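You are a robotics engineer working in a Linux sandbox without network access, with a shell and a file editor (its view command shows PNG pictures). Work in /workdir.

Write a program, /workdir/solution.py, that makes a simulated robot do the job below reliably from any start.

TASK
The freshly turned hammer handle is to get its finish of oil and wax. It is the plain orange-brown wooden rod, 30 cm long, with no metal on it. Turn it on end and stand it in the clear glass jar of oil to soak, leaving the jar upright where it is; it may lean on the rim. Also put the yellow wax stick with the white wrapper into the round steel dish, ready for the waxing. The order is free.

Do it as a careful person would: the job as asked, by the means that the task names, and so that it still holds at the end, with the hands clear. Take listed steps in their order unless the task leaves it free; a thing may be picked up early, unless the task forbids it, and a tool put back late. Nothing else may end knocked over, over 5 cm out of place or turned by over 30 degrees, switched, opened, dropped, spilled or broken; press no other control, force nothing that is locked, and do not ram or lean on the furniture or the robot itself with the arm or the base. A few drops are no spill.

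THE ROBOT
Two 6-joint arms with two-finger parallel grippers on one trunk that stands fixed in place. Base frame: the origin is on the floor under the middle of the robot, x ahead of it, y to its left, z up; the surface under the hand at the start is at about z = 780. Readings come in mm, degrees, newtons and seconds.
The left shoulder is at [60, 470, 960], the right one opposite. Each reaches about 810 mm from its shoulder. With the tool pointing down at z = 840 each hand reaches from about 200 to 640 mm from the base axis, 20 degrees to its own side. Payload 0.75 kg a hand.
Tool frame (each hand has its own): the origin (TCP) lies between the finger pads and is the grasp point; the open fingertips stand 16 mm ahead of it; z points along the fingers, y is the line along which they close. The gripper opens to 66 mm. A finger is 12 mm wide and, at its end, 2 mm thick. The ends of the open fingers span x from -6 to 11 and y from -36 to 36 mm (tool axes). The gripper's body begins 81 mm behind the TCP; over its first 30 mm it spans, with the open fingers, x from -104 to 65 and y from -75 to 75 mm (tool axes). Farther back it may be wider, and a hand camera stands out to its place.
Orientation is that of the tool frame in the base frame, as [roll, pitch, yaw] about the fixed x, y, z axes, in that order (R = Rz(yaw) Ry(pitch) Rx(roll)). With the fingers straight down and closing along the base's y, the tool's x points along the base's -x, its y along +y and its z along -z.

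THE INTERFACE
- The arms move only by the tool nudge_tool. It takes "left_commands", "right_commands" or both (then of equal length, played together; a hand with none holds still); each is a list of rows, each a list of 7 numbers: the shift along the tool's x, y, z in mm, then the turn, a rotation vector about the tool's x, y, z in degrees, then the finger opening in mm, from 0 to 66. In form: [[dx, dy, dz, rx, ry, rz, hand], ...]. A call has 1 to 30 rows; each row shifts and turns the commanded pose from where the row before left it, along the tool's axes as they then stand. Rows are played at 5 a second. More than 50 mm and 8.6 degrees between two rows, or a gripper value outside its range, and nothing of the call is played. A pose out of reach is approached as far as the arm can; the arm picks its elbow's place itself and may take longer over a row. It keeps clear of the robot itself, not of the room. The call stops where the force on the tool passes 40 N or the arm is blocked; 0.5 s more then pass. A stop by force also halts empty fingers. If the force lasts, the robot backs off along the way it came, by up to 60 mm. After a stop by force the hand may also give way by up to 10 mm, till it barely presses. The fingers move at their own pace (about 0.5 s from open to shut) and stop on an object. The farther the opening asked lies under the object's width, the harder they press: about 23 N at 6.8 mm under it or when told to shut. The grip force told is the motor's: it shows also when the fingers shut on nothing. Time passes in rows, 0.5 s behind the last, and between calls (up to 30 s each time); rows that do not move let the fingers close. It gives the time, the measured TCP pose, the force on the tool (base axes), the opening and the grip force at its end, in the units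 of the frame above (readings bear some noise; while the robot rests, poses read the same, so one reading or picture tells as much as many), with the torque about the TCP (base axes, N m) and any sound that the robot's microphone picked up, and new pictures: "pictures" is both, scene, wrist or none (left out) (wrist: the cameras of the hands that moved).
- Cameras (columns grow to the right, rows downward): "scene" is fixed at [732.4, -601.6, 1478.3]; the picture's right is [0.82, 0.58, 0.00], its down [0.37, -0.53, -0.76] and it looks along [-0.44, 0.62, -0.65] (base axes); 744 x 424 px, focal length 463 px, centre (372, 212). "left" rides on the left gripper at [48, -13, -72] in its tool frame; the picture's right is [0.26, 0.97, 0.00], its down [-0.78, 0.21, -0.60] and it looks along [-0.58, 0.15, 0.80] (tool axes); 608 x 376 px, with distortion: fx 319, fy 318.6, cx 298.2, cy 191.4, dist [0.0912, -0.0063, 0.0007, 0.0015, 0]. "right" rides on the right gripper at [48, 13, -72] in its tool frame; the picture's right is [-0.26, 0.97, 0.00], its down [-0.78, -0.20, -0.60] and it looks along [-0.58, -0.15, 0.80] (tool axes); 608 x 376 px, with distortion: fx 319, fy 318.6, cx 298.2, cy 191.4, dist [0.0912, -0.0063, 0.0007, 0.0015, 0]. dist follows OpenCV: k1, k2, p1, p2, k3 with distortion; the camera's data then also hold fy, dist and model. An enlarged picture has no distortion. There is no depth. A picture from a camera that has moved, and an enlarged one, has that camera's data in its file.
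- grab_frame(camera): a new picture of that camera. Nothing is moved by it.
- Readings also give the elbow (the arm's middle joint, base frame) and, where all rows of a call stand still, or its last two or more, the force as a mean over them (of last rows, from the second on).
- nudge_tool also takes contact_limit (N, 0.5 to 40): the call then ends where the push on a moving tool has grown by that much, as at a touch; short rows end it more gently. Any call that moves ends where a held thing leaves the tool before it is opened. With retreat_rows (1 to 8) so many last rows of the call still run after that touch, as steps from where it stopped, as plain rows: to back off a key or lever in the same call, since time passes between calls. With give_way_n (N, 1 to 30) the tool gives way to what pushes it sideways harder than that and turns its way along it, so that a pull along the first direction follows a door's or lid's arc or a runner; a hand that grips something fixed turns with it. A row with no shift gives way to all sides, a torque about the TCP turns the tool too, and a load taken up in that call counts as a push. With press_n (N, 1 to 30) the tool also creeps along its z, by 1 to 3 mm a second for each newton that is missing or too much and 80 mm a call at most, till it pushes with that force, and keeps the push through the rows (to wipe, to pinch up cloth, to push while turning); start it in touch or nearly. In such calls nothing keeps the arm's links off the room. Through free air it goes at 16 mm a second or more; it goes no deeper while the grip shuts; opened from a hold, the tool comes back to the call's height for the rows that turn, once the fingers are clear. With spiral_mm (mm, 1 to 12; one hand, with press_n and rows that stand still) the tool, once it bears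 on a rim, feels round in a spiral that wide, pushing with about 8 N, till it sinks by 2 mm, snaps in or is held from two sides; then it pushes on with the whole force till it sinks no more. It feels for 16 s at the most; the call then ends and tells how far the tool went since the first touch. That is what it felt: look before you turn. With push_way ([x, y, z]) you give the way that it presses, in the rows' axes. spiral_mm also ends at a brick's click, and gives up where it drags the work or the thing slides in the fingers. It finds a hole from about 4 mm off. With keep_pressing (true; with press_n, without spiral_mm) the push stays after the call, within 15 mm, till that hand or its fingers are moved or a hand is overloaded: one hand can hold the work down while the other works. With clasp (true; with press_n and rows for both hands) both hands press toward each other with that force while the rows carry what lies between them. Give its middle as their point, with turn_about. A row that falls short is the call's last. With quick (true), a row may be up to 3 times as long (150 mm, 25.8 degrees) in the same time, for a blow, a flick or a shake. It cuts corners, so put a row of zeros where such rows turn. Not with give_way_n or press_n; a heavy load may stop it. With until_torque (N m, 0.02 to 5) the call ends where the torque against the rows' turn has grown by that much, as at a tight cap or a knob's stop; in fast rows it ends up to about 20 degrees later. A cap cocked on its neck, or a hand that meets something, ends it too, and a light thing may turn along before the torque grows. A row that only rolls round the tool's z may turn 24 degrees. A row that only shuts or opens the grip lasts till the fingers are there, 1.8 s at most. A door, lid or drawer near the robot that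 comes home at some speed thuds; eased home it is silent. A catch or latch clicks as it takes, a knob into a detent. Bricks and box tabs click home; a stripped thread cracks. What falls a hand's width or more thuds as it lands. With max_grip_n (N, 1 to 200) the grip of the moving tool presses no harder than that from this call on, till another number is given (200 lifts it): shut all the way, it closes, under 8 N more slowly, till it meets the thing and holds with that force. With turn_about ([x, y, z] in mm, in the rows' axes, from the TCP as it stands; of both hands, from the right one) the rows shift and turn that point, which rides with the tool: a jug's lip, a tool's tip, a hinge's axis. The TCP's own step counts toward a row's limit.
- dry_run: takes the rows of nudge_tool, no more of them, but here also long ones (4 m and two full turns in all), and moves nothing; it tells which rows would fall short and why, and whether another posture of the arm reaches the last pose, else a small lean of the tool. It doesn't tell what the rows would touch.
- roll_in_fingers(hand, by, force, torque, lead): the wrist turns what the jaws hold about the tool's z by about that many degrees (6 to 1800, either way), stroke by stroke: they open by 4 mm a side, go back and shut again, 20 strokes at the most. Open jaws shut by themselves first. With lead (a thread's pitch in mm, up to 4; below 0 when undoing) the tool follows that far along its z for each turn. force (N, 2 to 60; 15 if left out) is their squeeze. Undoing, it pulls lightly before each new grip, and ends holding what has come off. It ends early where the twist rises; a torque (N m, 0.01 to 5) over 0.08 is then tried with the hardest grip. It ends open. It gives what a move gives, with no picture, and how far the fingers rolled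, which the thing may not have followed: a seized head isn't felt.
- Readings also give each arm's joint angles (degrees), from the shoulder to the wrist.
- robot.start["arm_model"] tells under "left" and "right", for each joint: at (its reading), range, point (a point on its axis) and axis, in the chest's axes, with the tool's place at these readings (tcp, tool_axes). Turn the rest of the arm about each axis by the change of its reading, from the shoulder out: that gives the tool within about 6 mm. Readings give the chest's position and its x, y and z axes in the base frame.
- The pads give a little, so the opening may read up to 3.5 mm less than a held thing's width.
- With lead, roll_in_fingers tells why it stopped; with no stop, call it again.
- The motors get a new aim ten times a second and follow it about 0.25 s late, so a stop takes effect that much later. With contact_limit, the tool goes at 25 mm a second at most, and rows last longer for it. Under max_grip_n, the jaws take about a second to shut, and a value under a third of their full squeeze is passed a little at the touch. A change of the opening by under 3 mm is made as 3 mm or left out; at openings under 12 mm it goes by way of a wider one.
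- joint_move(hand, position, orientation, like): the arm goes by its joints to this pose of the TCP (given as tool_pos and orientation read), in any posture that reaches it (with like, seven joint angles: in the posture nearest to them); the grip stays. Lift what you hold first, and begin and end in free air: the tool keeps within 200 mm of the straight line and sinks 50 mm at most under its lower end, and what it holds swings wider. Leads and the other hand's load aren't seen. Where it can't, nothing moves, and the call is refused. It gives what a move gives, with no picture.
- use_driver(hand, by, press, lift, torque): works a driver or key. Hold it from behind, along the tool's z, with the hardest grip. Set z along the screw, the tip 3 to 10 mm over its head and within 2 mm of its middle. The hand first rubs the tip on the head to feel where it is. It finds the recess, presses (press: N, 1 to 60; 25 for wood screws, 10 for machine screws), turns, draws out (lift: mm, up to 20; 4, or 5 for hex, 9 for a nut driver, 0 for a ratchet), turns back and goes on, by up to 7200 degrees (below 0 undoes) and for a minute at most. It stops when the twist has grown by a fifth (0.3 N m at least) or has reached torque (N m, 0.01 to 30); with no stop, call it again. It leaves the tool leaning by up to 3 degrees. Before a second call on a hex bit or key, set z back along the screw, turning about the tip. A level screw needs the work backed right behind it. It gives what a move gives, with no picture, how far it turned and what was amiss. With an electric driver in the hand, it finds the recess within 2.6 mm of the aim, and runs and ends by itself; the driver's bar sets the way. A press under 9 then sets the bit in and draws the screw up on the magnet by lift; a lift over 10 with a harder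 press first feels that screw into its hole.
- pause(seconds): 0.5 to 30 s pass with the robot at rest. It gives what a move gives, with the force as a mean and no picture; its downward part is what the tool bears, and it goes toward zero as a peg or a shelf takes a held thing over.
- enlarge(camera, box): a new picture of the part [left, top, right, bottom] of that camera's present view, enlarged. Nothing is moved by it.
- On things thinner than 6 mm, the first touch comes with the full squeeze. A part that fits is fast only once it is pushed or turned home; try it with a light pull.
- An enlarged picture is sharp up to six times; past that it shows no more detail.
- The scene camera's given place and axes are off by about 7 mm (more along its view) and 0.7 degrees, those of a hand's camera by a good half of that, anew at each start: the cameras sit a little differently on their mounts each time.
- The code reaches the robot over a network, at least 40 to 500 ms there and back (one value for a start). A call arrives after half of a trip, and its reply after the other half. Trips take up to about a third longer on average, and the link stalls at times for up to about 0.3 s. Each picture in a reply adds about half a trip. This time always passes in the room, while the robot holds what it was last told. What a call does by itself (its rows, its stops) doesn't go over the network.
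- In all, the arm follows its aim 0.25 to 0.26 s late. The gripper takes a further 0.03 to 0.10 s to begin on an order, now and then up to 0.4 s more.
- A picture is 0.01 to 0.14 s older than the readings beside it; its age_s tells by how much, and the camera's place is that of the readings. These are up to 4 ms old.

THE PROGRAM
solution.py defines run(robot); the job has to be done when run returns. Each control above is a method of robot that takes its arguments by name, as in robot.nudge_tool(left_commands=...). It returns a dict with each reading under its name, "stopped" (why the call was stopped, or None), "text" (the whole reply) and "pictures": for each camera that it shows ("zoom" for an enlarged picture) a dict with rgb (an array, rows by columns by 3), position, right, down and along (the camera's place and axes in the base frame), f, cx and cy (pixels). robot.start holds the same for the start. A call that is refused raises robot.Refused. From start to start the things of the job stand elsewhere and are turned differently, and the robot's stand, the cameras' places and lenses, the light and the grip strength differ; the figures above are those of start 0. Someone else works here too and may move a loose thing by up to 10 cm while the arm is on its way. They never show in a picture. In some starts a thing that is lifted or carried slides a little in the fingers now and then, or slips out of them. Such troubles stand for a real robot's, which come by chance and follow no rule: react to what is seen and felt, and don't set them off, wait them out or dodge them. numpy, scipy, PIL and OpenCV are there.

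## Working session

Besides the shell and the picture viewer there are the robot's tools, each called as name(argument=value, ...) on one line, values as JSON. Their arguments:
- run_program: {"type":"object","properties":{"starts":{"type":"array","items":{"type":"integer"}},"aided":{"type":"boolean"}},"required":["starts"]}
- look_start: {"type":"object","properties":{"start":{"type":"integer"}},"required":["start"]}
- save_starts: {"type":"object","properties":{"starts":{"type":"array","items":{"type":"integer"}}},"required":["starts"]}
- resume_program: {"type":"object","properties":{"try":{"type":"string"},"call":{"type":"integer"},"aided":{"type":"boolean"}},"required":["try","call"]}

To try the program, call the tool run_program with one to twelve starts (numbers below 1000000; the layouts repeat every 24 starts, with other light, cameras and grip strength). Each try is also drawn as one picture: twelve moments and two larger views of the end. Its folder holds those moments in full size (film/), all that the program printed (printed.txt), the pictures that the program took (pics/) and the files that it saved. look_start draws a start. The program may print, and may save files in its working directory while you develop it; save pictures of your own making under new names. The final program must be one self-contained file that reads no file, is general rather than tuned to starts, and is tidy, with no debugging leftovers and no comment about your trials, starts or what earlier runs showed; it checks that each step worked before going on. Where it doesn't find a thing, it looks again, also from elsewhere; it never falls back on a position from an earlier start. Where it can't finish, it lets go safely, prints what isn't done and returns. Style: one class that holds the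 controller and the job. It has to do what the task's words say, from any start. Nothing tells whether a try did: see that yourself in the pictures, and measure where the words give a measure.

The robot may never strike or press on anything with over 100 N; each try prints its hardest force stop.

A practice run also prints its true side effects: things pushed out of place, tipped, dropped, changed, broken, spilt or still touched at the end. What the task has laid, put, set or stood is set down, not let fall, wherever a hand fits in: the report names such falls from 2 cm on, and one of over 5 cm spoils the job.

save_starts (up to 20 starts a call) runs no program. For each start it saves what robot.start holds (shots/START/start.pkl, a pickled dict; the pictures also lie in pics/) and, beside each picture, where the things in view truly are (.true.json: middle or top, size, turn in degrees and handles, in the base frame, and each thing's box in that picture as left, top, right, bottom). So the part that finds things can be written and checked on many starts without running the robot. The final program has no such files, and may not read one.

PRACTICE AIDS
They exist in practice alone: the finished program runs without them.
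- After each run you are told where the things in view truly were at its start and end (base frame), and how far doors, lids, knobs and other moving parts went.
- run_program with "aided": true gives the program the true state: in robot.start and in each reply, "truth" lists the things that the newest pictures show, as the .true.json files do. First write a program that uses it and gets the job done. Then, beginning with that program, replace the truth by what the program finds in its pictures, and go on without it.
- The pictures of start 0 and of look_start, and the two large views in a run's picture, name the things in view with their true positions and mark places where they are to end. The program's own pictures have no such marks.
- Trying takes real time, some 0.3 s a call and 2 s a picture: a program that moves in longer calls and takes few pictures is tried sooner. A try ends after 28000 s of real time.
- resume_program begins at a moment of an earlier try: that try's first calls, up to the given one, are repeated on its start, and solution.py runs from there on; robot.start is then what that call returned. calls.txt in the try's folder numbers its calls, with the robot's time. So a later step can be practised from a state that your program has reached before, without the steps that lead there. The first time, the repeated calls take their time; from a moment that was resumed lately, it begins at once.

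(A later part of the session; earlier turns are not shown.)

```bash
cd /workdir/dev && sed -n 520,1000p core.py
```

```text
                                 [-STICKS[name].rest]))
        pixels = self.project(self.overview, place(poses, area))[0]
        return 1 - self.sample(self.overview.bare[..., None], pixels, 0, 0).mean(-1)

    @staticmethod
    def descent(held, goals):
        """Tool poses over each goal, on the way in, at the goal and drawn back from it."""
        tool = goals.poses @ inv(held)
        above = [pose(UP * height) @ tool for height in goals.heights]
        return np.stack(above + [tool, tool @ pose([0, 0, -goals.retreat])], -3)

    def carry_cost(self, hand, held, joints, name, goals):
        """What each goal costs in either wrist posture, for a hand that comes from these joints."""
        stages = self.descent(held, goals)
        cost, there = self.strain(hand, stages, name, alone=True)
        return cost + goals.liking + abs(there[..., 0, :] - joints).sum(-1) / 250

    def strain(self, hand, tools, name=None, lying=None, alone=False):
        """Cost and joint angles, in either wrist posture, for passing through a row of tool poses.

        The cost grows near the end of the reach or of a joint's range, with a straight wrist and
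        close to obstacles. The named stick is the one worked on; it counts only where it lies.
        With alone, the other arm is taken to have made way.
        """
        joints, reach = self.solve(hand, tools)
        balls = self.arm_balls(hand, joints[0], STICKS[name].opening if name else WIDE)
        room = self.room(*balls, name, None if alone else OTHER[hand])
        body = np.s_[..., 2 * len(FINGER_BALLS):]
        room[body] = np.minimum(room, self.over_table(*balls) - 10)[body]
        if lying is not None:
            beside = self.from_stick(name, lying, balls[0]) - balls[1]
            room[body] = np.minimum(room, beside + 5)[body]
        margin = np.minimum(joints - JOINT_RANGE[0], JOINT_RANGE[1] - joints).min(-1)
        cost = 0
        for value, free, limit in ((reach, 540, 588), (margin, 13, 3),
                                   (abs(joints[..., 4]), 35, 13), (room.min(-1), 28, 6)):
            share = np.maximum((value - free) / (limit - free), 0).max(-1)
            cost = cost + 3 * share ** 2 + 3 * share ** 8
        jump = abs(np.diff(joints, axis=-2)).max((-1, -2), initial=0)
        return cost + 2 * HARD * (jump > 70), joints

    def watch(self, hand, vessel, stages, flip):
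        """Bring the free hand's camera to where it sees the load go in, and is not in its way."""
        arm, carrier = self.arms[hand], OTHER[hand]
        target = self.things[vessel][:3, 3] + UP * VESSELS[vessel].height
        heading, slope, distance = grid(range(0, 360, 12), (28, 38, 48, 58), (250, 310, 370, 440))
        middle = target - UP * 0.35 * VESSELS[vessel].height
        tools, sight = self.viewpoints(hand, middle, heading, slope, distance)
        cost, joints = self.strain(hand, tools[:, None], self.load.name)
        own = self.arm_balls(hand, joints[0, :, 0], WIDE)
        there = self.solve(carrier, stages)[0][flip]
        coming = np.linspace(self.arms[carrier].joints, there[0], 7)[1:-1]
        points = target + np.vstack([disc(UP, 40, 40), np.outer((-40, 35, 70), UP)])
        eyes, scene = (tools @ arm.mount)[:, :3, 3], self.lens['scene'].pose[:3, 3]
        for angles in there[:2]:
            cost += 4 * self.hidden(eyes, points, *self.arm_balls(carrier, angles, WIDE))
        cost += (5 * self.hidden(scene, points, *own)
                 + 6 * (sight @ (stages[0] @ self.load.held)[:3, 0]) ** 4
                 + 3 * (sight @ unit(target - scene)) ** 4
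                 + 40 * ramp(self.from_carrier(there, *own), 70, 10) ** 2
                 + 10 * ramp(self.from_carrier(coming, *own), 80, 20)
                 + ((distance - 280) / 130) ** 2 + ((slope - 40) / 25) ** 2
                 + abs(joints[:, :, 0] - arm.joints).sum(-1) / 300)
        if cost.min() > HARD:
            return self.park(hand)
        self.set_fingers(hand, WIDE)
        self.travel(hand, joints[np.unravel_index(cost.argmin(), cost.shape)][0])

    def viewpoints(self, hand, target, heading, slope, distance):
        """Tool poses that put a point into the part of the picture that the fingers leave free."""
        mount = self.arms[hand].mount
        rotation = turn('ZY', heading, 115 + slope)
        sight = rotation @ mount[:3, :3] @ unit(np.array([0, -0.2, 1]))
        return pose(target - sight * distance[:, None] - rotation @ mount[:3, 3], rotation), sight

    @staticmethod
    def hidden(eye, points, balls, radii):
        """The share of the points that the balls hide from an eye."""
        rays = (points - eye[..., None, :])[..., None, :]
        balls = (balls - eye[..., None, :])[..., None, :, :]
        along = np.clip((balls * rays).sum(-1) / (rays ** 2).sum(-1), 0, 1)
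        return (norm(balls - along[..., None] * rays, axis=-1) < radii).any(-1).mean(-1)

    def routes(self, hand, goal, daring):
        """Lists of joint angles that lead to the goal clear of everything, the best first."""
        arm, found = self.arms[hand], []
        for stops, count in ((0, 1), (1, 150), (2, 200)):
            share = np.sort(self.dice.random((count, stops, 1)), 1)
            detour = self.dice.normal([0, -20, 0, 0, 0, 0], [15, 12, 18, 20, 20, 25],
                                      (count, stops, 6))
            detour *= self.dice.uniform(0, daring, (count, 1, 1))
            vias = arm.joints + share * (goal - arm.joints) + detour
            vias = np.clip(vias, JOINT_RANGE[0] + 8, JOINT_RANGE[1] - 8)
            vias[..., 2] = np.maximum(vias[..., 2], 35)
            nodes = np.concatenate([np.tile(arm.joints, (count, 1, 1)), vias,
                                    np.tile(goal, (count, 1, 1))], 1)
            share = np.linspace(0, 1, 24 - 6 * stops)[:, None]
            path = nodes[:, :-1, None] + share * np.diff(nodes, axis=1)[:, :, None]
            path = path.reshape(count, -1, 6)
            tools = self.forward(hand, path)[0]
            room = self.room_on_the_way(hand, path, tools)
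            strides = np.diff(tools[..., :3, 3], axis=1, prepend=tools[:, :1, :3, 3])
            way = np.cumsum(norm(strides, axis=-1), 1)
            wanted = np.minimum(room[:, :1] + way / 5,
                                room[:, -1:].clip(15) + (way[:, -1:] - way) / 5)
            lack = (np.minimum(wanted, 40) - room).max(1).clip(0)
            cost = way[:, -1] + abs(np.diff(nodes, axis=1)).sum((1, 2)) + 60 * stops + 40 * lack
            if self.load and self.load.hand == hand:
                # What slips from the fingers should land on the bench, and not fall far.
                cost += 2 * (tools[..., 2, 3].max(1) + (300 - tools[..., 0, 3].min(1)).clip(0))
            cost[(lack > 20) | (vias[..., 4] ** 2 < 100).any(1)] = np.inf
            if stops == 0 and lack[0] < 3:
                yield nodes[0, 1:]
            else:
                found += [(cost[i], nodes[i, 1:]) for i in np.argsort(cost)[:3] if cost[i] < np.inf]
        yield from (nodes for _, nodes in sorted(found, key=lambda route: route[0]))

    def room_on_the_way(self, hand, joints, tools):
        """How far the arm, and what it carries, stay from everything at these joint angles."""
        name = self.load.name if self.load and self.load.hand == hand else None
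        balls, radii = self.arm_balls(hand, joints, self.arms[hand].gap)
        room = np.minimum(self.room(balls, radii, name, OTHER[hand]),
                          self.over_table(balls, radii) - 10).min(-1)
        if name:
            load, radius = self.load_balls(tools)
            links = slice(-2 * len(LINK_BALLS), None)
            own = norm(load[..., None, :] - balls[..., None, links, :], axis=-1) - radii[links]
            near = [self.room(load, radius, name, OTHER[hand]), self.over_table(load, radius),
                    own.min(-1) + 15 - radius]
            if name == 'wax' and 'jar' in self.things:
                # The wax is not carried over the open oil.
                near.append(norm(load[..., :2] - self.things['jar'][:2, 3], axis=-1) - 35)
            room = np.minimum(room, np.min(near, (0, -1)))
        return room

    def room(self, balls, radii, but, other=None):
        """How far each ball is from the robot's stand, the things but one, and the other arm."""
        gaps = np.hypot((balls[..., 0] - STAND_FRONT).clip(0), (balls[..., 2] - STAND_TOP).clip(0))
        if other:
            arm = self.arms[other]
            for centre, radius in zip(*self.arm_balls(other, arm.joints, arm.gap, coarse=True)):
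                gaps = np.minimum(gaps, norm(balls - centre, axis=-1) - radius)
        for name, thing in self.things.items():
            if name in VESSELS:
                vessel, away = VESSELS[name], balls - thing[:3, 3]
                wall = np.interp(away[..., 2], (0, vessel.height), (vessel.base, vessel.rim))
                gaps = np.minimum(gaps, np.hypot(norm(away[..., :2], axis=-1) - wall,
                                                 (away[..., 2] - vessel.height).clip(0)) - 2)
            elif name != but:
                gaps = np.minimum(gaps, self.from_stick(name, thing, balls))
        return gaps - radii

    def from_carrier(self, joints, balls, radii):
        """How close a set of balls gets to the load and its arm at any of these joint angles."""
        hand = self.load.hand
        arm, sizes = self.arm_balls(hand, joints, WIDE)
        load, size = self.load_balls(self.forward(hand, joints)[0])
        sizes = np.r_[sizes, np.full(load.shape[1], size + 5)]
        gaps = norm(balls[..., None, None, :] - np.hstack([arm, load]), axis=-1) - sizes
        return (gaps.min((-1, -2)) - radii).min(-1)

    @staticmethod
    def over_table(balls, radii):
        return balls[..., 2] - radii - TABLE

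    @staticmethod
    def from_stick(name, thing, points):
        stick = STICKS[name]
        local = abs((points - thing[:3, 3]) @ thing[:3, :3]) - [stick.half - 12, 0, 0]
        return norm(local.clip(0), axis=-1) - stick.radius

    def arm_balls(self, hand, joints, gap, coarse=False):
        """Centres and radii of balls that fill the fingers, the gripper and the arm's links."""
        tool, elbow, wrist = self.forward(hand, joints)
        finger = FINGER_BALLS + [0, gap / 2, 0, 0]
        gripper = np.vstack([finger, finger * [1, -1, 1, 1], BODY_BALLS])
        if coarse:
            gripper = np.array([[0, 0, -15, 50], [-70, 0, -105, 50], [10, -40, -85, 55],
                                [10, 40, -85, 55], [0, 0, -150, 45]])
        links = [start[..., None, :] + LINK_BALLS * (end - start)[..., None, :]
                 for start, end in ((wrist, elbow), (elbow, self.arms[hand].shoulder))]
        return (np.concatenate([place(tool, gripper[:, :3])] + links, -2),
                np.r_[gripper[:, 3], np.repeat([42, 50], len(LINK_BALLS))])

    @staticmethod
    def stick_balls(name, poses):
        stick = STICKS[name]
        axis = np.outer(np.linspace(-1, 1, 11) * (stick.half - 8), [1, 0, 0])
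        return place(poses, axis), stick.radius

    def load_balls(self, tools):
        return self.stick_balls(self.load.name, tools @ self.load.held)

    # ------------------------------------------------------------------------------ kinematics

    def correct(self, hand, tool):
        """Take note of where the tool truly is at the present reading."""
        arm = self.arms[hand]
        arm.shift = tool[:3, 3] - arm.reading[:3, 3]
        arm.twist = arm.reading[:3, :3].T @ tool[:3, :3]
        arm.located = True

    def corrected(self, hand, reading):
        """Where the tool truly is when the motors read this pose."""
        arm = self.arms[hand]
        return pose(reading[..., :3, 3] + arm.shift, reading[..., :3, :3] @ arm.twist)

    def as_read(self, hand, tool):
        arm = self.arms[hand]
        return pose(tool[..., :3, 3] - arm.shift, tool[..., :3, :3] @ arm.twist.T)

    def tool(self, hand):
        return self.corrected(hand, self.arms[hand].reading)

    def forward(self, hand, joints):
        """The tool's pose, the elbow and the wrist at these joint angles."""
        arm, mirror = self.arms[hand], -SIDE[hand]
        swing, lift, bend, roll, pitch, spin = np.moveaxis(joints, -1, 0)
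        elbow = arm.shoulder + UPPER_ARM * turn('ZY', mirror * swing, lift + ELBOW_BEND)[..., 2]
        forearm = turn('ZY', mirror * swing, lift + bend)
        wrist = elbow + FOREARM * forearm[..., 2]
        rotation = forearm @ turn('ZYZ', mirror * roll, pitch, mirror * spin)
        tool = self.corrected(hand, pose(wrist + HAND * rotation[..., 2], rotation))
        return tool, elbow + arm.shift, wrist + arm.shift

    def solve(self, hand, tool):
        """Joint angles for a tool pose in both wrist postures, and the wrist's reach."""
        reading, mirror = self.as_read(hand, tool), -SIDE[hand]
        wrist = reading[..., :3, 3] - HAND * reading[..., :3, 2] - self.arms[hand].shoulder
        reach = norm(wrist, axis=-1)
        swing = np.degrees(np.arctan2(wrist[..., 1], wrist[..., 0]))
        lean, inner, outer = np.degrees(np.arccos(np.clip([
            wrist[..., 2] / reach,
            (UPPER_ARM ** 2 + reach ** 2 - FOREARM ** 2) / (2 * UPPER_ARM * reach),
            (FOREARM ** 2 + reach ** 2 - UPPER_ARM ** 2) / (2 * FOREARM * reach)], -1, 1)))
        lift, bend = lean - inner - ELBOW_BEND, inner + outer + ELBOW_BEND
        rest = np.swapaxes(turn('ZY', swing, lean + outer), -1, -2) @ reading[..., :3, :3]
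        postures = []
        for sign in (1, -1):
            roll = np.degrees(np.arctan2(sign * rest[..., 1, 2], sign * rest[..., 0, 2]))
            pitch = sign * np.degrees(np.arccos(np.clip(rest[..., 2, 2], -1, 1)))
            spin = np.degrees(np.arctan2(sign * rest[..., 2, 1], -sign * rest[..., 2, 0]))
            postures.append(np.stack([mirror * swing, lift, bend, mirror * roll, pitch,
                                      mirror * spin], -1))
        return np.array(postures), reach

    # ---------------------------------------------------------------------------------- moving

    def note(self, reply, mover=None):
        """Take over the readings of a reply, and notice when the load has left the fingers."""
        for hand, arm in self.arms.items():
            rotation = Rotation.from_euler('xyz', reply[f'{hand}_orientation'], degrees=True)
            arm.reading = pose(reply[f'{hand}_tool_pos'], rotation.as_matrix())
            arm.joints = np.delete(reply[f'{hand}_joint angles'], 2)    # the third is fixed
            arm.gap = reply[f'{hand}_finger_gap']
            arm.pressing = reply[f'{hand}_ft_force'][2] > PRESSING
            if mover is None or (hand == mover and reply['stopped']):
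                arm.aim = arm.reading[:3, :3]       # the orientation that is commanded
        if self.load:
            name, hand = self.load.name, self.load.hand
            if self.arms[hand].gap < EMPTY:
                self.load = None
                if self.things.pop(name)[2, 3] > TABLE + 75:
                    self.dropped.add(name)
                raise RuntimeError(f'the {name} slipped out of the fingers')
            self.things[name] = self.tool(hand) @ self.load.held

    def nudge(self, hand, steps):
        """Play steps, each a pose in the frame of the one before; tells if they were stopped."""
        arm = self.arms[hand]
        spins = Rotation.from_matrix(steps[:, :3, :3]).as_rotvec(degrees=True)
        rows = np.c_[steps[:, :3, 3], spins, np.full(len(steps), arm.opening)]
        reply = self.robot.nudge_tool(**{f'{hand}_commands': rows.round(3).tolist()})
        for step in steps:
            arm.aim = arm.aim @ step[:3, :3]
        self.note(reply, hand)
        return bool(reply['stopped'])

    def set_fingers(self, hand, opening):
        arm = self.arms[hand]
        if opening != arm.opening:
            arm.opening = opening
            for _ in range(3):      # a stop by force halts the fingers too
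                if not self.nudge(hand, pose(np.zeros((4, 3)))):
                    break

    def push(self, hand, shift, spin=np.zeros(3), step=15.0):
        """Move the commanded pose by a shift and a spin in the base's axes."""
        count = int(np.clip(np.ceil(max(norm(shift) / step, np.degrees(norm(spin)) / 4)), 1, 29))
        start = pose(rotation=self.arms[hand].aim)
        path = np.array([moved(start, share * shift, share * spin)
                         for share in (*np.linspace(0, 1, count + 1), 1)])
        return self.nudge(hand, inv(path[:-1]) @ path[1:])

    def glide(self, hand, goal, tolerance, foot=None, gentle=False, headroom=15, spare=6):
        """Move in a straight line, and make up for the joints' give until the readings agree.

        What counts is the tool's origin or, if given, a point of the load; it may stay above the
        goal by the headroom. A hand that comes down on something eases off and stays there. It
        fails if it stays further off than the tolerance and the spare together.
        """
        point = np.zeros(3) if foot is None else place(self.load.held, foot)[0]
        stops, before = 0, np.zeros(3)
        for attempt in range(8):
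            tool = self.tool(hand)
            miss, spin = (place(goal, point) - place(tool, point))[0], offset(tool, goal)[1]
            if -headroom < miss[2] < min(headroom, 8):
                miss[2] = 0
            askew = np.degrees(norm(spin)) > (1.5 if attempt == 0 else max(2.5, tolerance))
            if attempt > 0 and self.arms[hand].pressing:
                self.push(hand, UP * 7)
                break
            if stops > 1 or attempt == 7 or (norm(miss) < tolerance and not askew):
                break
            # An arm that has overshot would swing back as far, so it gets half the correction.
            overshot, before = miss @ before < -0.5 * before @ before, miss
            turned = (place(moved(tool, spin=spin * askew), point) - place(tool, point))[0]
            stops += self.push(hand, miss / (1 + overshot) - turned, spin * askew,
                               step=7 if gentle else 15)
        if norm(miss) > tolerance + spare:
            raise RuntimeError(f'the {hand} hand stays {norm(miss):.0f} mm short of its goal')

    def withdraw(self, hand, goal):
        """Move in a straight line into free air, where going a little too far does no harm."""
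        way = offset(self.tool(hand), goal)[0]
        for _ in range(4):
            shift, spin = offset(self.tool(hand), goal)
            if shift @ way <= 15 * norm(way):
                return
            self.push(hand, shift, spin)

    def sink(self, hand, height):
        """Go down by about this much, until the hand no longer follows; then ease off.

        The force readings are mostly the joints' friction, so they cannot tell of a light touch.
        """
        lag, moving = 0, False
        while height > -25 and lag < (32 if self.arms[hand].pressing else 45):
            stride, before = np.clip(height - 8, 7, 20), self.tool(hand)[2, 3]
            self.push(hand, -UP * stride, step=4)
            sunk = before - self.tool(hand)[2, 3]
            height, lag = height - sunk, lag + stride - sunk
            if moving and sunk < 0.35 * stride:
                break
            if sunk > 0.7 * stride:
                lag, moving = 0, True
        self.push(hand, UP * min(lag + 4, 16))

    def travel(self, hand, goal):
        """Go through free air by the joints."""
        arm = self.arms[hand]
        if abs(goal - arm.joints).max() < 5:
            return
        arm.located = False     # the readings are off in another way in another posture
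        for attempt, daring in enumerate((1, 1, 1.4, 1.8, 1.4, 1.8)):
            for route in self.routes(hand, goal, daring):
                start = arm.joints
                for joints in route:
                    # The robot often refuses to pass a straight wrist, which rows can do.
                    by_rows = attempt > 0 or joints[4] * arm.joints[4] < 0
                    if not (self.swing(hand, joints) or (by_rows and self.follow(hand, joints))):
                        break
                else:
                    return
                if abs(arm.joints - start).max() > 2:
                    break
        raise RuntimeError(f'the {hand} arm finds no free way')

    def swing(self, hand, joints):
        """One move by the joints; false if the robot will not make it."""
        joints = joints - [0, SAG, 0, 0, 0, 0]
        reading = self.as_read(hand, self.forward(hand, joints)[0])
        angles = Rotation.from_matrix(reading[:3, :3]).as_euler('xyz', degrees=True)
        try:
            reply = self.robot.joint_move(hand=hand, position=reading[:3, 3].tolist(),
                                          orientation=angles.tolist(),
                                          like=np.insert(joints, 2, 0).tolist())
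        except self.robot.Refused:
            return False
        self.arms[hand].aim = reading[:3, :3]
        self.note(reply, hand)
        if reply['stopped']:
            raise RuntimeError(f'the {hand} arm was stopped: {reply["stopped"]}')
        return True

    def follow(self, hand, joints):
        """The same move by the joints, played as rows; false if the arm does not get there."""
        arm = self.arms[hand]
        count = int(abs(joints - arm.joints) @ [2, 2, 1.5, 1, 1, 1] / 6.5) + 1
        path = self.as_read(hand, self.forward(hand, np.linspace(arm.joints, joints, count + 1))[0])
        steps = inv(path[:-1]) @ path[1:]
        for first in range(0, count, 30):
            if self.nudge(hand, steps[first:first + 30]):
                raise RuntimeError(f'the {hand} arm was stopped on its way')
        return abs(joints - arm.joints).max() < 12

    def arrive(self, hand, tool, flip, lift=0):
        """Travel to a pose, or to above it with the shoulder raised by some degrees."""
        self.travel(hand, self.solve(hand, tool)[0][flip] - [0, lift, 0, 0, 0, 0])

    def park(self, hand):
        """Take a hand out of the other's way and out of the scene camera's view of the table."""
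        aside = pose([250, 380 * SIDE[hand], 1100], turn('ZY', -25 * SIDE[hand], 180))
        self.arrive(hand, aside, 0)

    # ----------------------------------------------------------------------------------- finding

    def calibrate(self, hand):
        """Find how the camera sits on the gripper from where it sees the fingertips."""
        view, tool = self.view(hand), self.tool(hand)
        view.clear[:] = 1
        view.clear[int(self.project(view, place(tool, -12 * UP))[0][0, 1]):] = 0
        shape = self.finger_shape(self.arms[hand].gap, 50, 0.02)
        sight, fits = unit(tool[:3, 3] - view.pose[:3, 3]), []
        for depth in range(-15, 16, 5):
            guesses = [moved(tool, sight * depth)]
            guess = self.search(view, shape, guesses, disc(sight, 12, 1.5), 1.5)[0]
            fits.append(self.refine(view, shape, guess, np.array([4, 4, 4, 0.4, 0.4, 0.4]), 3))

        def contrast_at_tips(fit):      # the fingers' long edges fit at wrong depths too
            points, normals, _ = self.outline(view, shape, fit.pose, 1.0)
            pixels = self.project(view, place(fit.pose, points))[0]
            inner, outer = (self.sample(view.maps, pixels + k * normals, BLACK, 0) for k in (-3, 3))
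            return np.clip(inner - outer, 0, 0.6)[points[:, 2] > 8].mean()

        fit = max(fits, key=contrast_at_tips)
        if fit.score > 0.5:
            self.arms[hand].mount = inv(fit.pose) @ view.pose

    def survey(self):
        """Find all things, with the hands out of the way."""
        first = self.overview is None
        for hand in () if first else SIDE:
            self.park(hand)
        self.overview = self.view('scene')
        for name, stick in STICKS.items():
            if name in self.done and self.in_vessel('scene', name):
                self.confirm('scene', stick.vessel, self.things[stick.vessel])
            else:
                self.find(stick.vessel, whole=self.overview)
                self.find(name, whole=self.overview)
        for hand, arm in self.arms.items():
            if first:
                self.look({}, [hand], landmarks=True)
                arm.usual = arm.shift, arm.twist
            # What was learnt from a load, which may have sat askew, holds no longer.
            arm.shift, arm.twist = arm.usual

    def refresh(self):
        """Check on the things that the scene camera can see; true if one had to be found anew."""
        names = [name for name in self.things if name not in self.done and self.doubt[name] < 5
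                 and not (self.load and self.load.name == name)]
        changed = False
        for name in names:
            before = self.things[name]
            view = self.view('scene', {name: before})
            if self.load:
                view = self.past_load(view, self.things[self.load.name])
            in_view = self.match(view, SHAPES[name], before, 2).seen > 0.6
            if in_view and not self.confirm('scene', name, before, view):
                self.find(name)
            if name not in self.things:
                return True
            shift, spin = offset(before, self.things[name])
            changed |= norm(shift) > 10 or (name in STICKS and np.degrees(norm(spin)) > 8)
        return changed

    def seek_load_and_vessel(self):
        """Take the load aside, so that it and its vessel are in plain view, and find both anew."""
        name, hand = self.load.name, self.load.hand
        self.back_out()
        self.park(OTHER[hand])
        aside = self.arms[hand].joints - np.outer((15, 25, 35, -20, 0), [1, 0, 0, 0, 0, 0])
        room = self.room_on_the_way(hand, aside, self.forward(hand, aside)[0])
        self.travel(hand, aside[np.minimum(room, 30).argmax()])
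        self.find(STICKS[name].vessel)
        self.look({name: 60}, ['scene', hand])

    def find(self, name, whole=None):
        """Look for a thing where it was, on the table and in its vessel, from ever new places."""
        self.done.discard(name)
```

```bash
cd /workdir/dev && sed -n 1000,1480p core.py
```

```text
        self.done.discard(name)
        for camera in self.lookouts():
            score = name in self.things and self.confirm(camera, name, self.things[name])
            plain = PROOF[name] + 0.15
            for guess in self.scan(whole or self.view(camera), name) if score < plain else ():
                if score < plain:
                    score = max(score, self.confirm(camera, name, guess, rival=score))
            if (name in STICKS and self.in_vessel(camera, name, score)) or score:
                return
            whole = None
        self.things.pop(name, None)
        if self.load and name == STICKS[self.load.name].vessel:
            raise RuntimeError(f'the {name} is nowhere to be seen')

    def lookouts(self):
        """The scene camera; the same with the hands aside; the hands, moved over the table."""
        yield 'scene'
        free = [hand for hand in SIDE if not (self.load and self.load.hand == hand)]
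        for hand in free:
            self.park(hand)
        yield 'scene'
        for x, y in ((450, 60), (580, -40), (400, -100), (520, 260)):
            for hand in free:
                target = np.array([x, y * SIDE[hand], TABLE])
                tools, _ = self.viewpoints(hand, target, *grid(range(0, 360, 20), (50, 60), [380]))
                cost, joints = self.strain(hand, tools[:, None])
                cost = cost + abs(joints[:, :, 0] - self.arms[hand].joints).sum(-1) / 300
                if cost.min() < EASY:
                    self.set_fingers(hand, WIDE)
                    self.travel(hand, joints[np.unravel_index(cost.argmin(), cost.shape)][0])
                    yield hand
                    self.park(hand)

    @staticmethod
    def resting(name):
        return TABLE + (STICKS[name].rest if name in STICKS else 0)

    def scan(self, view, name):
        """The likeliest poses for a thing anywhere on the table."""
        shape = SHAPES[name]
        anchor = shape[0][1].mean(0) * [name != 'handle', 0, 1]
        middle = np.array([520, -100, self.resting(name)])
        shifts = disc(UP, 560, 4.0)
        shifts = shifts[abs(shifts[:, 0]) < 320]
        colour = view.maps[..., shape[0][0]]
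        sizes = 3 if name in STICKS else int(view.f / 24), int(view.f / 14)
        blurred = np.dstack([cv2.blur(colour, (size, size)) for size in sizes])
        pixels = self.project(view, middle + anchor * UP + shifts)[0]
        here, around = (self.sample(blurred, pixels, k, 0) for k in (0, 1))
        count = np.clip((here > 0.4).sum(), 1, 4000 if name in STICKS else None)
        shifts = shifts[np.argsort((here <= 0.4) + around - here)[:count]]
        headings = np.arange(0, 360, {'handle': 3, 'wax': 8}.get(name, 360))
        guesses = pose(middle, turn('Z', headings)) @ pose(anchor * [-1, 0, 0])
        return self.search(view, shape, guesses, shifts, 4.0, 4)

    def confirm(self, camera, name, guess, view=None, rival=0):
        """Fit a thing on the table near a guess; if it is there, keep the pose, give a score."""
        view, scene = view or self.view(camera, {name: guess}), camera == 'scene'
        play = ON_TABLE * (1 if scene else [1, 1, 15, 4, 4, 1])
        shifts, fits = disc(UP, 16 if scene else 32, 2.0), []
        if name == 'handle':
            shifts = shifts + 2 * np.outer(shifts @ guess[:3, 0], guess[:3, 0])
        for end in (0, 180) if name in STICKS else [0]:
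            guesses = [moved(guess, spin=UP * np.radians(end + angle))
                       for angle in (range(-8, 9, 2) if name in STICKS else [0])]
            best = self.search(view, SHAPES[name], guesses, shifts, 2.0)[0]
            fits.append(self.refine(view, SHAPES[name], best, play))
        fit = max(fits, key=lambda fit: fit.score)
        if fit.score < max(PROOF[name], rival) or fit.seen < 0.4 or not self.filled(name, fit):
            return 0
        heading = np.degrees(np.arctan2(fit.pose[1, 0], fit.pose[0, 0])) * (name in STICKS)
        found = pose(np.r_[fit.pose[:2, 3], self.resting(name)], turn('Z', heading))
        vessel = self.things.get(STICKS[name].vessel) if name in STICKS else None
        if vessel is not None and self.from_stick(name, found, vessel[:3, 3]) < 20:
            return 0        # it cannot lie on the table where its vessel stands
        self.things[name], self.doubt[name] = found, 1.5 if scene else 25
        return fit.score

    def filled(self, name, fit):
        """Whether a fitted outline has the thing's colour within it."""
        colour, part = SHAPES[name][0]
        inner = [part.mean(0) + share * (part - part.mean(0)) for share in (0.3, 0.55, 0.8)]
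        pixels = self.project(fit.view, place(fit.pose, np.vstack(inner)))[0]
        pixels = pixels[self.sample(fit.view.clear[..., None], pixels, 0, 0) > 0]
        return self.sample(fit.view.maps, pixels, colour, 0).sum() >= 0.42 * len(pixels)

    def in_vessel(self, camera, name, rival=0):
        """Whether a stick is seen resting in its vessel, with a better score than a rival place."""
        stick = STICKS[name]
        if stick.vessel not in self.things:
            return False
        vessel, middle = VESSELS[stick.vessel], self.things[stick.vessel][:3, 3]
        if name == 'handle':
            upright, lean, heading = grid((90, -90), range(0, 21, 5), range(0, 360, 20))
            rotation = turn('ZY', heading, upright + lean)
            rising = rotation[..., 0] * np.sign(rotation[:, 2:, 0])
            position = UP * (vessel.floor + 55) + rising * (stick.half - 55)
        else:
            slope, heading = grid(range(-32, 33, 8), range(0, 360, 12))
            rotation, position = turn('ZY', heading, slope), UP * (vessel.floor + 31)
        guesses = pose(middle + position, rotation)
        view = self.view(camera, {stick.vessel: self.things[stick.vessel], name: guesses[0]})
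        sight = unit(middle - view.pose[:3, 3])
        shifts = disc(sight, 21 if camera == 'scene' else 39, 3.0)
        likeliest = [self.search(view, SHAPES[name], some, shifts, 3.0)[0]
                     for some in np.array_split(guesses, 2 if name == 'handle' else 3)]
        fit = max((self.refine(view, SHAPES[name], guess, IN_VESSEL) for guess in likeliest),
                  key=lambda fit: fit.score)
        if fit.score < max(PROOF[name] - 0.2, rival) or fit.seen < 0.4:
            return False
        self.things[name] = fit.pose
        self.done.add(name)
        return True

    def look(self, wanted, cameras, landmarks=False):
        """Fit the hands' true poses and the load's to new pictures; true if all wanted is seen.

        Each wanted thing comes with the distance within which it is sought. With landmarks, the
        other things on the table are used too, where they are plainly seen.
        """
        others = [name for name in self.things if landmarks and name not in (*wanted, *self.done)]
        poses = self.reconcile(self.sightings(wanted, others, cameras))
        for key, found in poses.items():
            if key in SIDE:
                self.correct(key, found)
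            else:
                self.things[key] = found
        if self.load and self.load.name in poses:
            hand, found = self.load.hand, poses[self.load.name]
            self.load.held = self.centred(inv(self.tool(hand)) @ found)
            self.correct(hand, found @ inv(self.load.held))
        return set(wanted) <= set(poses)

    def sightings(self, wanted, others, cameras):
        """Names and fits of things in new pictures; none if a vessel has plainly left its place."""
        carried = self.load.name if self.load else None
        framed = {name: self.things[name] for name in wanted}
        views = [self.view(camera, framed if camera == 'scene' else None) for camera in cameras]
        sightings = []
        for view in views:
            if carried and carried not in wanted:
                view = self.past_load(view, self.things[carried])
            for name in (*wanted, *others):
                fit = self.spot(view, name, wanted.get(name, 15))
                proven = (fit.seen > (0.45 if name in VESSELS and self.adrift(view) else 0.25)
                          and fit.score > (0.48 if name in wanted else 0.65))
                gone = view.camera == 'scene' and fit.seen > 0.6 and fit.score < 0.35
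                if proven and (name == carried or self.filled(name, fit)):
                    sightings.append((name, fit))
                elif gone and name in VESSELS:
                    return []
                if name == carried:
                    view = self.past_load(view, fit.pose)
        return sightings

    def reconcile(self, sightings):
        """The poses of things and hands that agree with the sightings, the odd ones left out."""
        while sightings:
            priors = self.priors(sightings)
            poses = {key: prior for key, (prior, _) in priors.items()}
            for noise in (20, 8, 3, 1.5):
                self.adjust(sightings, poses, priors, noise)
            for reach in (3, 2, 1.5):
                checked = [(name, self.match(fit.view, SHAPES[name], poses[name], reach))
                           for name, fit in sightings]
                self.adjust(checked, poses, priors, 0.6)
            kept = [after.score / before.score
                    for (_, before), (_, after) in zip(sightings, checked)]
            if min(kept) > 0.6:
                return poses
            del sightings[int(np.argmin(kept))]
        return {}

    def priors(self, sightings):
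        """Where the hands and things in the sightings are thought to be, and how firmly."""
        priors = {fit.view.camera: (self.tool(fit.view.camera), HAND_PLAY)
                  for _, fit in sightings if fit.view.camera != 'scene'}
        # Only the scene camera can tell that a thing is elsewhere and not the hand.
        placed = [name for name, fit in sightings if fit.view.camera == 'scene']
        for name, _ in sightings:
            doubt = 1 if name in placed else self.doubt[name] / 20
            play = ON_TABLE * [doubt, doubt, 1, 1, 1, doubt]
            if self.load and name == self.load.name:
                located = self.arms[self.load.hand].located
                play = IN_HAND[name] * np.repeat([0.4 if located else 1, 1], 3)
            priors[name] = (self.things[name], play)
        return priors

    def adrift(self, view):
        """Whether a picture is from a hand that has seen nothing known since it travelled."""
        return view.camera in SIDE and not self.arms[view.camera].located

    def spot(self, view, name, slack):
        """The best fit of a thing in one picture, near where it is expected."""
        guesses, play, count = [self.things[name]], IN_PICTURE, 1
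        ray = guesses[0][:3, 3] - view.pose[:3, 3]
        sight = unit(ray)
        if self.load and self.load.name == name:
            slipped = pose(rotation=turn('Y', np.linspace(-0.5, 0.5, 11) * slack))
            guesses, play = self.tool(self.load.hand) @ slipped @ self.load.held, IN_HAND[name]
        elif self.adrift(view):
            count = 3 if name in VESSELS else 1
            slack += min(norm(ray), 400) * (0.16 if name in VESSELS else 0.12)
        guesses = [moved(guess, spin=sight * np.radians(angle))
                   for guess in guesses for angle in np.linspace(-1, 1, 7) * min(9, slack / 4)]
        guesses = self.search(view, SHAPES[name], guesses, disc(sight, slack, 3.0), 3.0, count)
        # A wrong fit gets by more easily where little of its outline can be checked.
        return max((self.refine(view, SHAPES[name], guess, play) for guess in guesses),
                   key=lambda fit: fit.score * min(fit.seen, 0.8) * (1 + self.filled(name, fit)))

    # ---------------------------------------------------------------------------------- pictures

    @staticmethod
    def optics(picture):
        axes = Rotation.from_matrix(np.c_[picture['right'], picture['down'], picture['along']])
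        return SimpleNamespace(pose=pose(picture['position'], axes.as_matrix()),
                               f=float(picture['f']),
                               centre=np.float32([picture['cx'], picture['cy']]) - 0.5)

    @staticmethod
    def hues(rgb):
        """Red over green, green over blue, and brightness, all as logarithms."""
        red, green, blue = np.moveaxis(np.log(rgb.astype(np.float32) + 6), -1, 0)
        return red - green, green - blue, green

    def wood_hue(self, lens, rgb):
        """The hues of the bench, from the part of a picture that shows its middle."""
        bench = np.transpose(grid(range(300, 600, 4), range(-350, 150, 4), [TABLE]))
        pixels = self.project(lens, bench)[0]
        colours = np.transpose([self.sample(rgb, pixels, channel, 0) for channel in range(3)])
        red, yellow, light = self.hues(colours)
        wood = (red > 0.1) & (yellow > 0.3) & (light > 4.4) & (colours[:, 0] < 250)
        return (np.median(red[wood]), np.median(yellow[wood])) if wood.any() else (0.3, 0.6)

    def view(self, camera, things=None):
        """A new picture, enlarged round the given things, with its features and what hides it."""
        size, lens = np.array(self.size[camera]), self.lens[camera]
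        if camera in SIDE:
            lens.pose = self.tool(camera) @ self.arms[camera].mount
        low, high, depth = 0 * size, size, np.inf
        if things:
            pixels, depths = self.project(lens, np.vstack(
                [place(thing, part) for name, thing in things.items() for _, part in SHAPES[name]]))
            depth = depths.mean()
            half = np.maximum(np.ptp(pixels, axis=0) / 2 + 60 * lens.f / max(depth, 60), size / 12)
            half = np.minimum(half, size / 2)
            middle = np.clip((pixels.min(0) + pixels.max(0)) / 2, half, size - half)
            low, high = middle - half, middle + half
        box = [int(edge) for edge in (*low, *high)]
        picture = self.robot.enlarge(camera=camera, box=box)['pictures']['zoom']
        view = self.optics(picture)
        view.camera, view.rgb = camera, picture['rgb']
        if camera in SIDE:
            view.pose = lens.pose
        self.add_features(view)
        self.mask_arms(view, depth)
        return view

    def add_features(self, view):
        """Maps of how each pixel differs from the bench's wood, whatever the light."""
        red, yellow, light = self.hues(view.rgb)
        red, yellow = red - self.wood[view.camera][0], yellow - self.wood[view.camera][1]
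        # Where the red is overexposed, it is made up from the yellow that goes with it.
        red = np.where(view.rgb[..., 0] < 250, red, np.maximum(red, yellow))
        wood = (abs(red) < 0.08) & (abs(yellow) < 0.17)
        if wood.mean() > 0.05:
            red, yellow, light = (hue - np.median(hue[wood]) for hue in (red, yellow, light))
        else:
            light = light - np.percentile(light, 75)
        # The oil is dark amber but where it mirrors a lamp; such a patch is wider than a shaving.
        amber = ramp(yellow - light, 0.3, 1.2) * ramp(yellow, -0.1, 0.15)
        width = int(6 * view.f / max(view.pose[2, 3] - TABLE, 200)) | 1
        sheen = cv2.morphologyEx(ramp(-red - yellow, 0.3, 0.55) * ramp(light, -0.7, -0.4),
                                 cv2.MORPH_OPEN, np.ones((width, width)))
        maps = {ORANGE: ramp(red, 0.04, 0.28) * ramp(light, -1.8, -1.3),
                YELLOW: ramp(red + 0.3 * yellow, -0.02, 0.13) * ramp(light, -1.5, -1.1),
                WHITE: ramp(-red - yellow, 0.03, 0.38) * ramp(light, -1.2, -0.6),
                GREY: ramp(-red - yellow, 0.2, 0.5), DARKER: -4 * light,
                BLACK: ramp(-light, 0.3, 1.0), OIL: np.maximum(amber, sheen)}
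        view.maps = np.float32(np.dstack([maps[feature] for feature in sorted(maps)]))
        view.bare = np.float32((abs(red) < 0.08) & (abs(yellow) < 0.17) & (light > -0.8))

    def mask_arms(self, view, depth):
        """Mark the pixels that the robot's own parts cover, as far as they lie before a depth."""
        view.clear = np.ones(view.rgb.shape[:2], np.uint8)
        for hand, arm in self.arms.items():
            if hand == view.camera:
                fingers = self.finger_shape(arm.gap, 66, 0.3)
                self.paint(view.clear, 0, view, fingers, self.tool(hand), view.f / 40)
                continue
            balls, radii = self.arm_balls(hand, arm.joints, arm.gap)
            for pixel, distance, radius in zip(*self.project(view, balls), radii):
                if radius < distance < depth + 10:
                    size = int((radius + 3) * view.f / distance)
                    cv2.circle(view.clear, np.int32(pixel), size, 0, -1)

    def past_load(self, view, load):
        """The same view without the load, and with a wider margin round all that hides it."""
        view = SimpleNamespace(**{**vars(view), 'clear': view.clear.copy()})
        depth = self.project(view, load[:3, 3])[1]
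        if depth > 30:
            self.paint(view.clear, 0, view, SHAPES[self.load.name], load, 1)
        width = 2 * int(5 * view.f / max(depth, 300)) + 1
        view.clear = cv2.erode(view.clear, np.ones((width, width)))
        return view

    def paint(self, image, value, view, shape, thing, border):
        for _, part in shape:
            hull = cv2.convexHull(np.int32(self.project(view, place(thing, part))[0].round()))
            cv2.fillConvexPoly(image, hull, value)
            cv2.polylines(image, [hull], True, value, int(border))

    @staticmethod
    def finger_shape(gap, length, flare):
        tip = np.array([[x, gap / 2 + y, 16] for x in (-2.1, 7.4) for y in (0, 1.6)])
        root = tip + length * np.array([[x, y, -1] for x in (-0.18, 0.33) for y in (0, flare)])
        return [(BLACK, np.vstack([tip, root]) * [1, side, 1]) for side in (1, -1)]

    @staticmethod
    def project(view, points):
        eye = view.pose.astype(points.dtype)
        local = (points - eye[:3, 3]) @ eye[:3, :3]
        depth = np.maximum(local[..., 2], 1.0)
        return local[..., :2] * (view.f / depth)[..., None] + view.centre, depth

    @staticmethod
    def sample(maps, pixels, features, outside):
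        height, width = maps.shape[:2]
        column, row = np.moveaxis(np.int32(np.floor(pixels + 0.5)), -1, 0)
        inside = (column >= 0) & (column < width) & (row >= 0) & (row < height)
        return np.where(inside, maps[row * inside, column * inside, features], outside)

    def outline(self, view, shape, thing, step):
        """Points along a shape's outline in a picture, their outward normals and their features."""
        eye, parts = (inv(thing) @ view.pose)[:3, 3], []
        for feature, cloud in shape:
            pixels, depth = self.project(view, place(thing, cloud))
            if depth.min() > 12:
                hull = cv2.convexHull(np.float32(pixels), returnPoints=False)[:, 0]
                edges = np.roll(pixels[hull], -1, 0) - pixels[hull]
                parts.append(SimpleNamespace(feature=feature, ring=cloud[hull], pixels=pixels[hull],
                                             normals=unit(edges[:, ::-1] * [1, -1] + 1e-9),
                                             distance=norm(cloud.mean(0) - eye)))
        opaque = shape[-1][0] != DARKER      # a vessel's inner outline shows within its outer one
        points, normals, features = [np.zeros((0, 3))], [np.zeros((0, 2))], [np.zeros(0, int)]
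        for part in parts:
            sides = np.roll(part.ring, -1, 0) - part.ring
            lengths = norm(sides, axis=1)
            ends = np.cumsum(lengths)
            stations = np.arange(step / 2, ends[-1], step)
            side = np.searchsorted(ends, stations)
            share = 1 - (ends[side] - stations) / lengths[side]
            line = part.ring[side] + sides[side] * share[:, None]
            pixels, depth = self.project(view, place(thing, line))
            beyond = pixels + part.normals[side] * (view.f / depth)[:, None]
            shown = np.ones(len(line), bool)
            for other in parts:
                covers = other.feature == part.feature or other.distance < part.distance
                if opaque and other is not part and covers:
                    shown &= ((beyond[:, None] - other.pixels) * other.normals).sum(-1).max(1) > 0
            points.append(line[shown])
            normals.append(part.normals[side][shown])
            features.append(np.full(shown.sum(), part.feature))
        return np.vstack(points), np.vstack(normals), np.concatenate(features)

    def search(self, view, shape, guesses, shifts, step, count=1):
        """Of all guesses with all shifts, those whose outline has the most contrast across it."""
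        scale = view.f / max(self.project(view, guesses[0][:3, 3])[1], 60)
        maps = cv2.GaussianBlur(view.maps, (0, 0), max(0.4, 0.35 * step * scale))
        maps[view.clear == 0] = np.nan
        scores = np.zeros((len(guesses), len(shifts)))
        for guess, score in zip(guesses, scores):
            points, normals, features = self.outline(view, shape, guess, 6.0)
            if len(points) < 8:
                continue
            shifted = np.float32(place(guess, points)) + np.float32(shifts)[:, None]
            pixels, depth = self.project(view, shifted)
            across = np.float32(normals) * (0.9 * step * view.f / np.maximum(depth, 30))[..., None]
            contrast = np.clip(self.sample(maps, pixels - across, features, np.nan)
                               - self.sample(maps, pixels + across, features, np.nan), -0.4, 1)
            seen = np.isfinite(contrast).sum(1)
            score[:] = np.nansum(contrast, 1) / np.maximum(seen, 0.6 * len(points))
        found = []
        for _ in range(count):
            guess, shift = np.unravel_index(scores.argmax(), scores.shape)
            found.append(moved(guesses[guess], shifts[shift]))
            scores[:, norm(shifts - shifts[shift], axis=1) < 10 * step] = -1
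        return found

    def match(self, view, shape, thing, reach):
        """Pair outline points with edges within reach; the score is the share that lie on one."""
        points, normals, features = self.outline(view, shape, thing, 3.0)
        pixels, depth = self.project(view, place(thing, points))
        fit = SimpleNamespace(view=view, pose=thing, points=points[:0], score=0.0, seen=0.0)
        if len(points) < 8:
            return fit
        scale = view.f / np.maximum(depth, 30)
        width, span = max(1.2, 0.5 * np.median(scale)), max(2.5, reach * np.median(scale))
        offsets = np.arange(-span, span + 0.01, 0.5)

        def across(image, shift):
            at = np.float32(pixels[:, None] + normals[:, None] * (offsets + shift)[:, None])
            return cv2.remap(image, at[..., 0], at[..., 1], cv2.INTER_LINEAR)

        clear = (across(view.clear, -width) & across(view.clear, width)).all(1) & (depth > 20)
        steps = np.zeros((len(points), len(offsets)), np.float32)
        for feature in set(features):
            image = np.ascontiguousarray(view.maps[..., feature])
            contrast = sum(across(image, -k * width) - across(image, k * width)
                           for k in (0.5, 1, 1.5)) / 3
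            steps[features == feature] = contrast[features == feature]
        peaks, inner = np.zeros_like(steps), steps[:, 1:-1]
        peaks[:, 1:-1] = inner * ((inner >= steps[:, :-2]) & (inner > steps[:, 2:]))
        best = (np.tanh(peaks) * (1 - 0.5 * (offsets / span) ** 2)).argmax(1)
        strength = ramp(peaks[np.arange(len(points)), best], 0.12, 0.45) * clear
        found = np.flatnonzero(strength)
        before, peak, after = (steps[found, best[found] + k] for k in (-1, 0, 1))
        gaps = offsets[best[found]] + 0.25 * (before - after) / (before - 2 * peak + after - 1e-9)
        fit.points, fit.normals, fit.weights = points[found], normals[found], strength[found]
        fit.pixels = pixels[found] + fit.normals * gaps[:, None]
        fit.seen = clear.mean()
        votes = ramp(steps[:, abs(offsets) <= max(1.5, np.median(scale))].max(1), 0.12, 0.45)
        fit.score = votes[clear].sum() / max(clear.sum(), 0.4 * len(points))
        return fit

    def refine(self, view, shape, guess, play, reach=5.0):
        """Draw a shape's outline onto the edges in one picture."""
        poses = {'thing': guess}
        for reach in (reach, 0.7 * reach, 3, 2, 1.5):
            self.adjust([('thing', self.match(view, shape, poses['thing'], reach))], poses,
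                        {'thing': (guess, play)}, max(0.6, reach / 3))
        return self.match(view, shape, poses['thing'], 1.5)

    def adjust(self, sightings, poses, priors, noise):
        """Robust least squares: move things and hands until outlines lie on their matched edges."""
        slots = {key: slice(6 * k, 6 * k + 6) for k, key in enumerate(priors)}
        firmness = block_diag(*[guess[:3, :3] / spread ** 2 @ guess[:3, :3].T
                                for guess, play in priors.values()
                                for spread in (play[:3], np.radians(play[3:]))])

        def follow_hands():
            for _, fit in sightings:
                if fit.view.camera in priors:
                    fit.view.pose = poses[fit.view.camera] @ self.arms[fit.view.camera].mount

        for _ in range(3):
            follow_hands()
            normal = firmness.copy()
            pull = firmness @ np.ravel([offset(poses[key], priors[key][0]) for key in priors])
            for name, fit in sightings:
                if not len(fit.points):
                    continue
                view, points = fit.view, place(poses[name], fit.points)
                pixels, depth = self.project(view, points)
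                errors = ((fit.pixels - pixels) * fit.normals).sum(1) * depth / view.f
                inward = ((view.centre - pixels) * fit.normals).sum(1) / view.f
                ways = np.c_[fit.normals, inward] @ view.pose[:3, :3].T
                spread = np.maximum(noise, 0.6 * depth / view.f)
                weights = fit.weights / (spread ** 2 + errors ** 2) * min(1, 30 / len(errors))
                slopes = np.zeros((len(errors), len(pull)))
                for key, sign in ((name, 1), (view.camera, -1)):
                    if key in priors:
                        levers = np.cross(points - poses[key][:3, 3], ways)
                        slopes[:, slots[key]] = sign * np.c_[ways, levers]
                normal += slopes.T @ (slopes * weights[:, None])
                pull += slopes.T @ (weights * errors)
            change = np.linalg.solve(normal, pull)
            for key, slot in slots.items():
                poses[key] = moved(poses[key], *change[slot].reshape(2, 3))
        follow_hands()


def run(robot):
    FinishingJob(robot).run()
```

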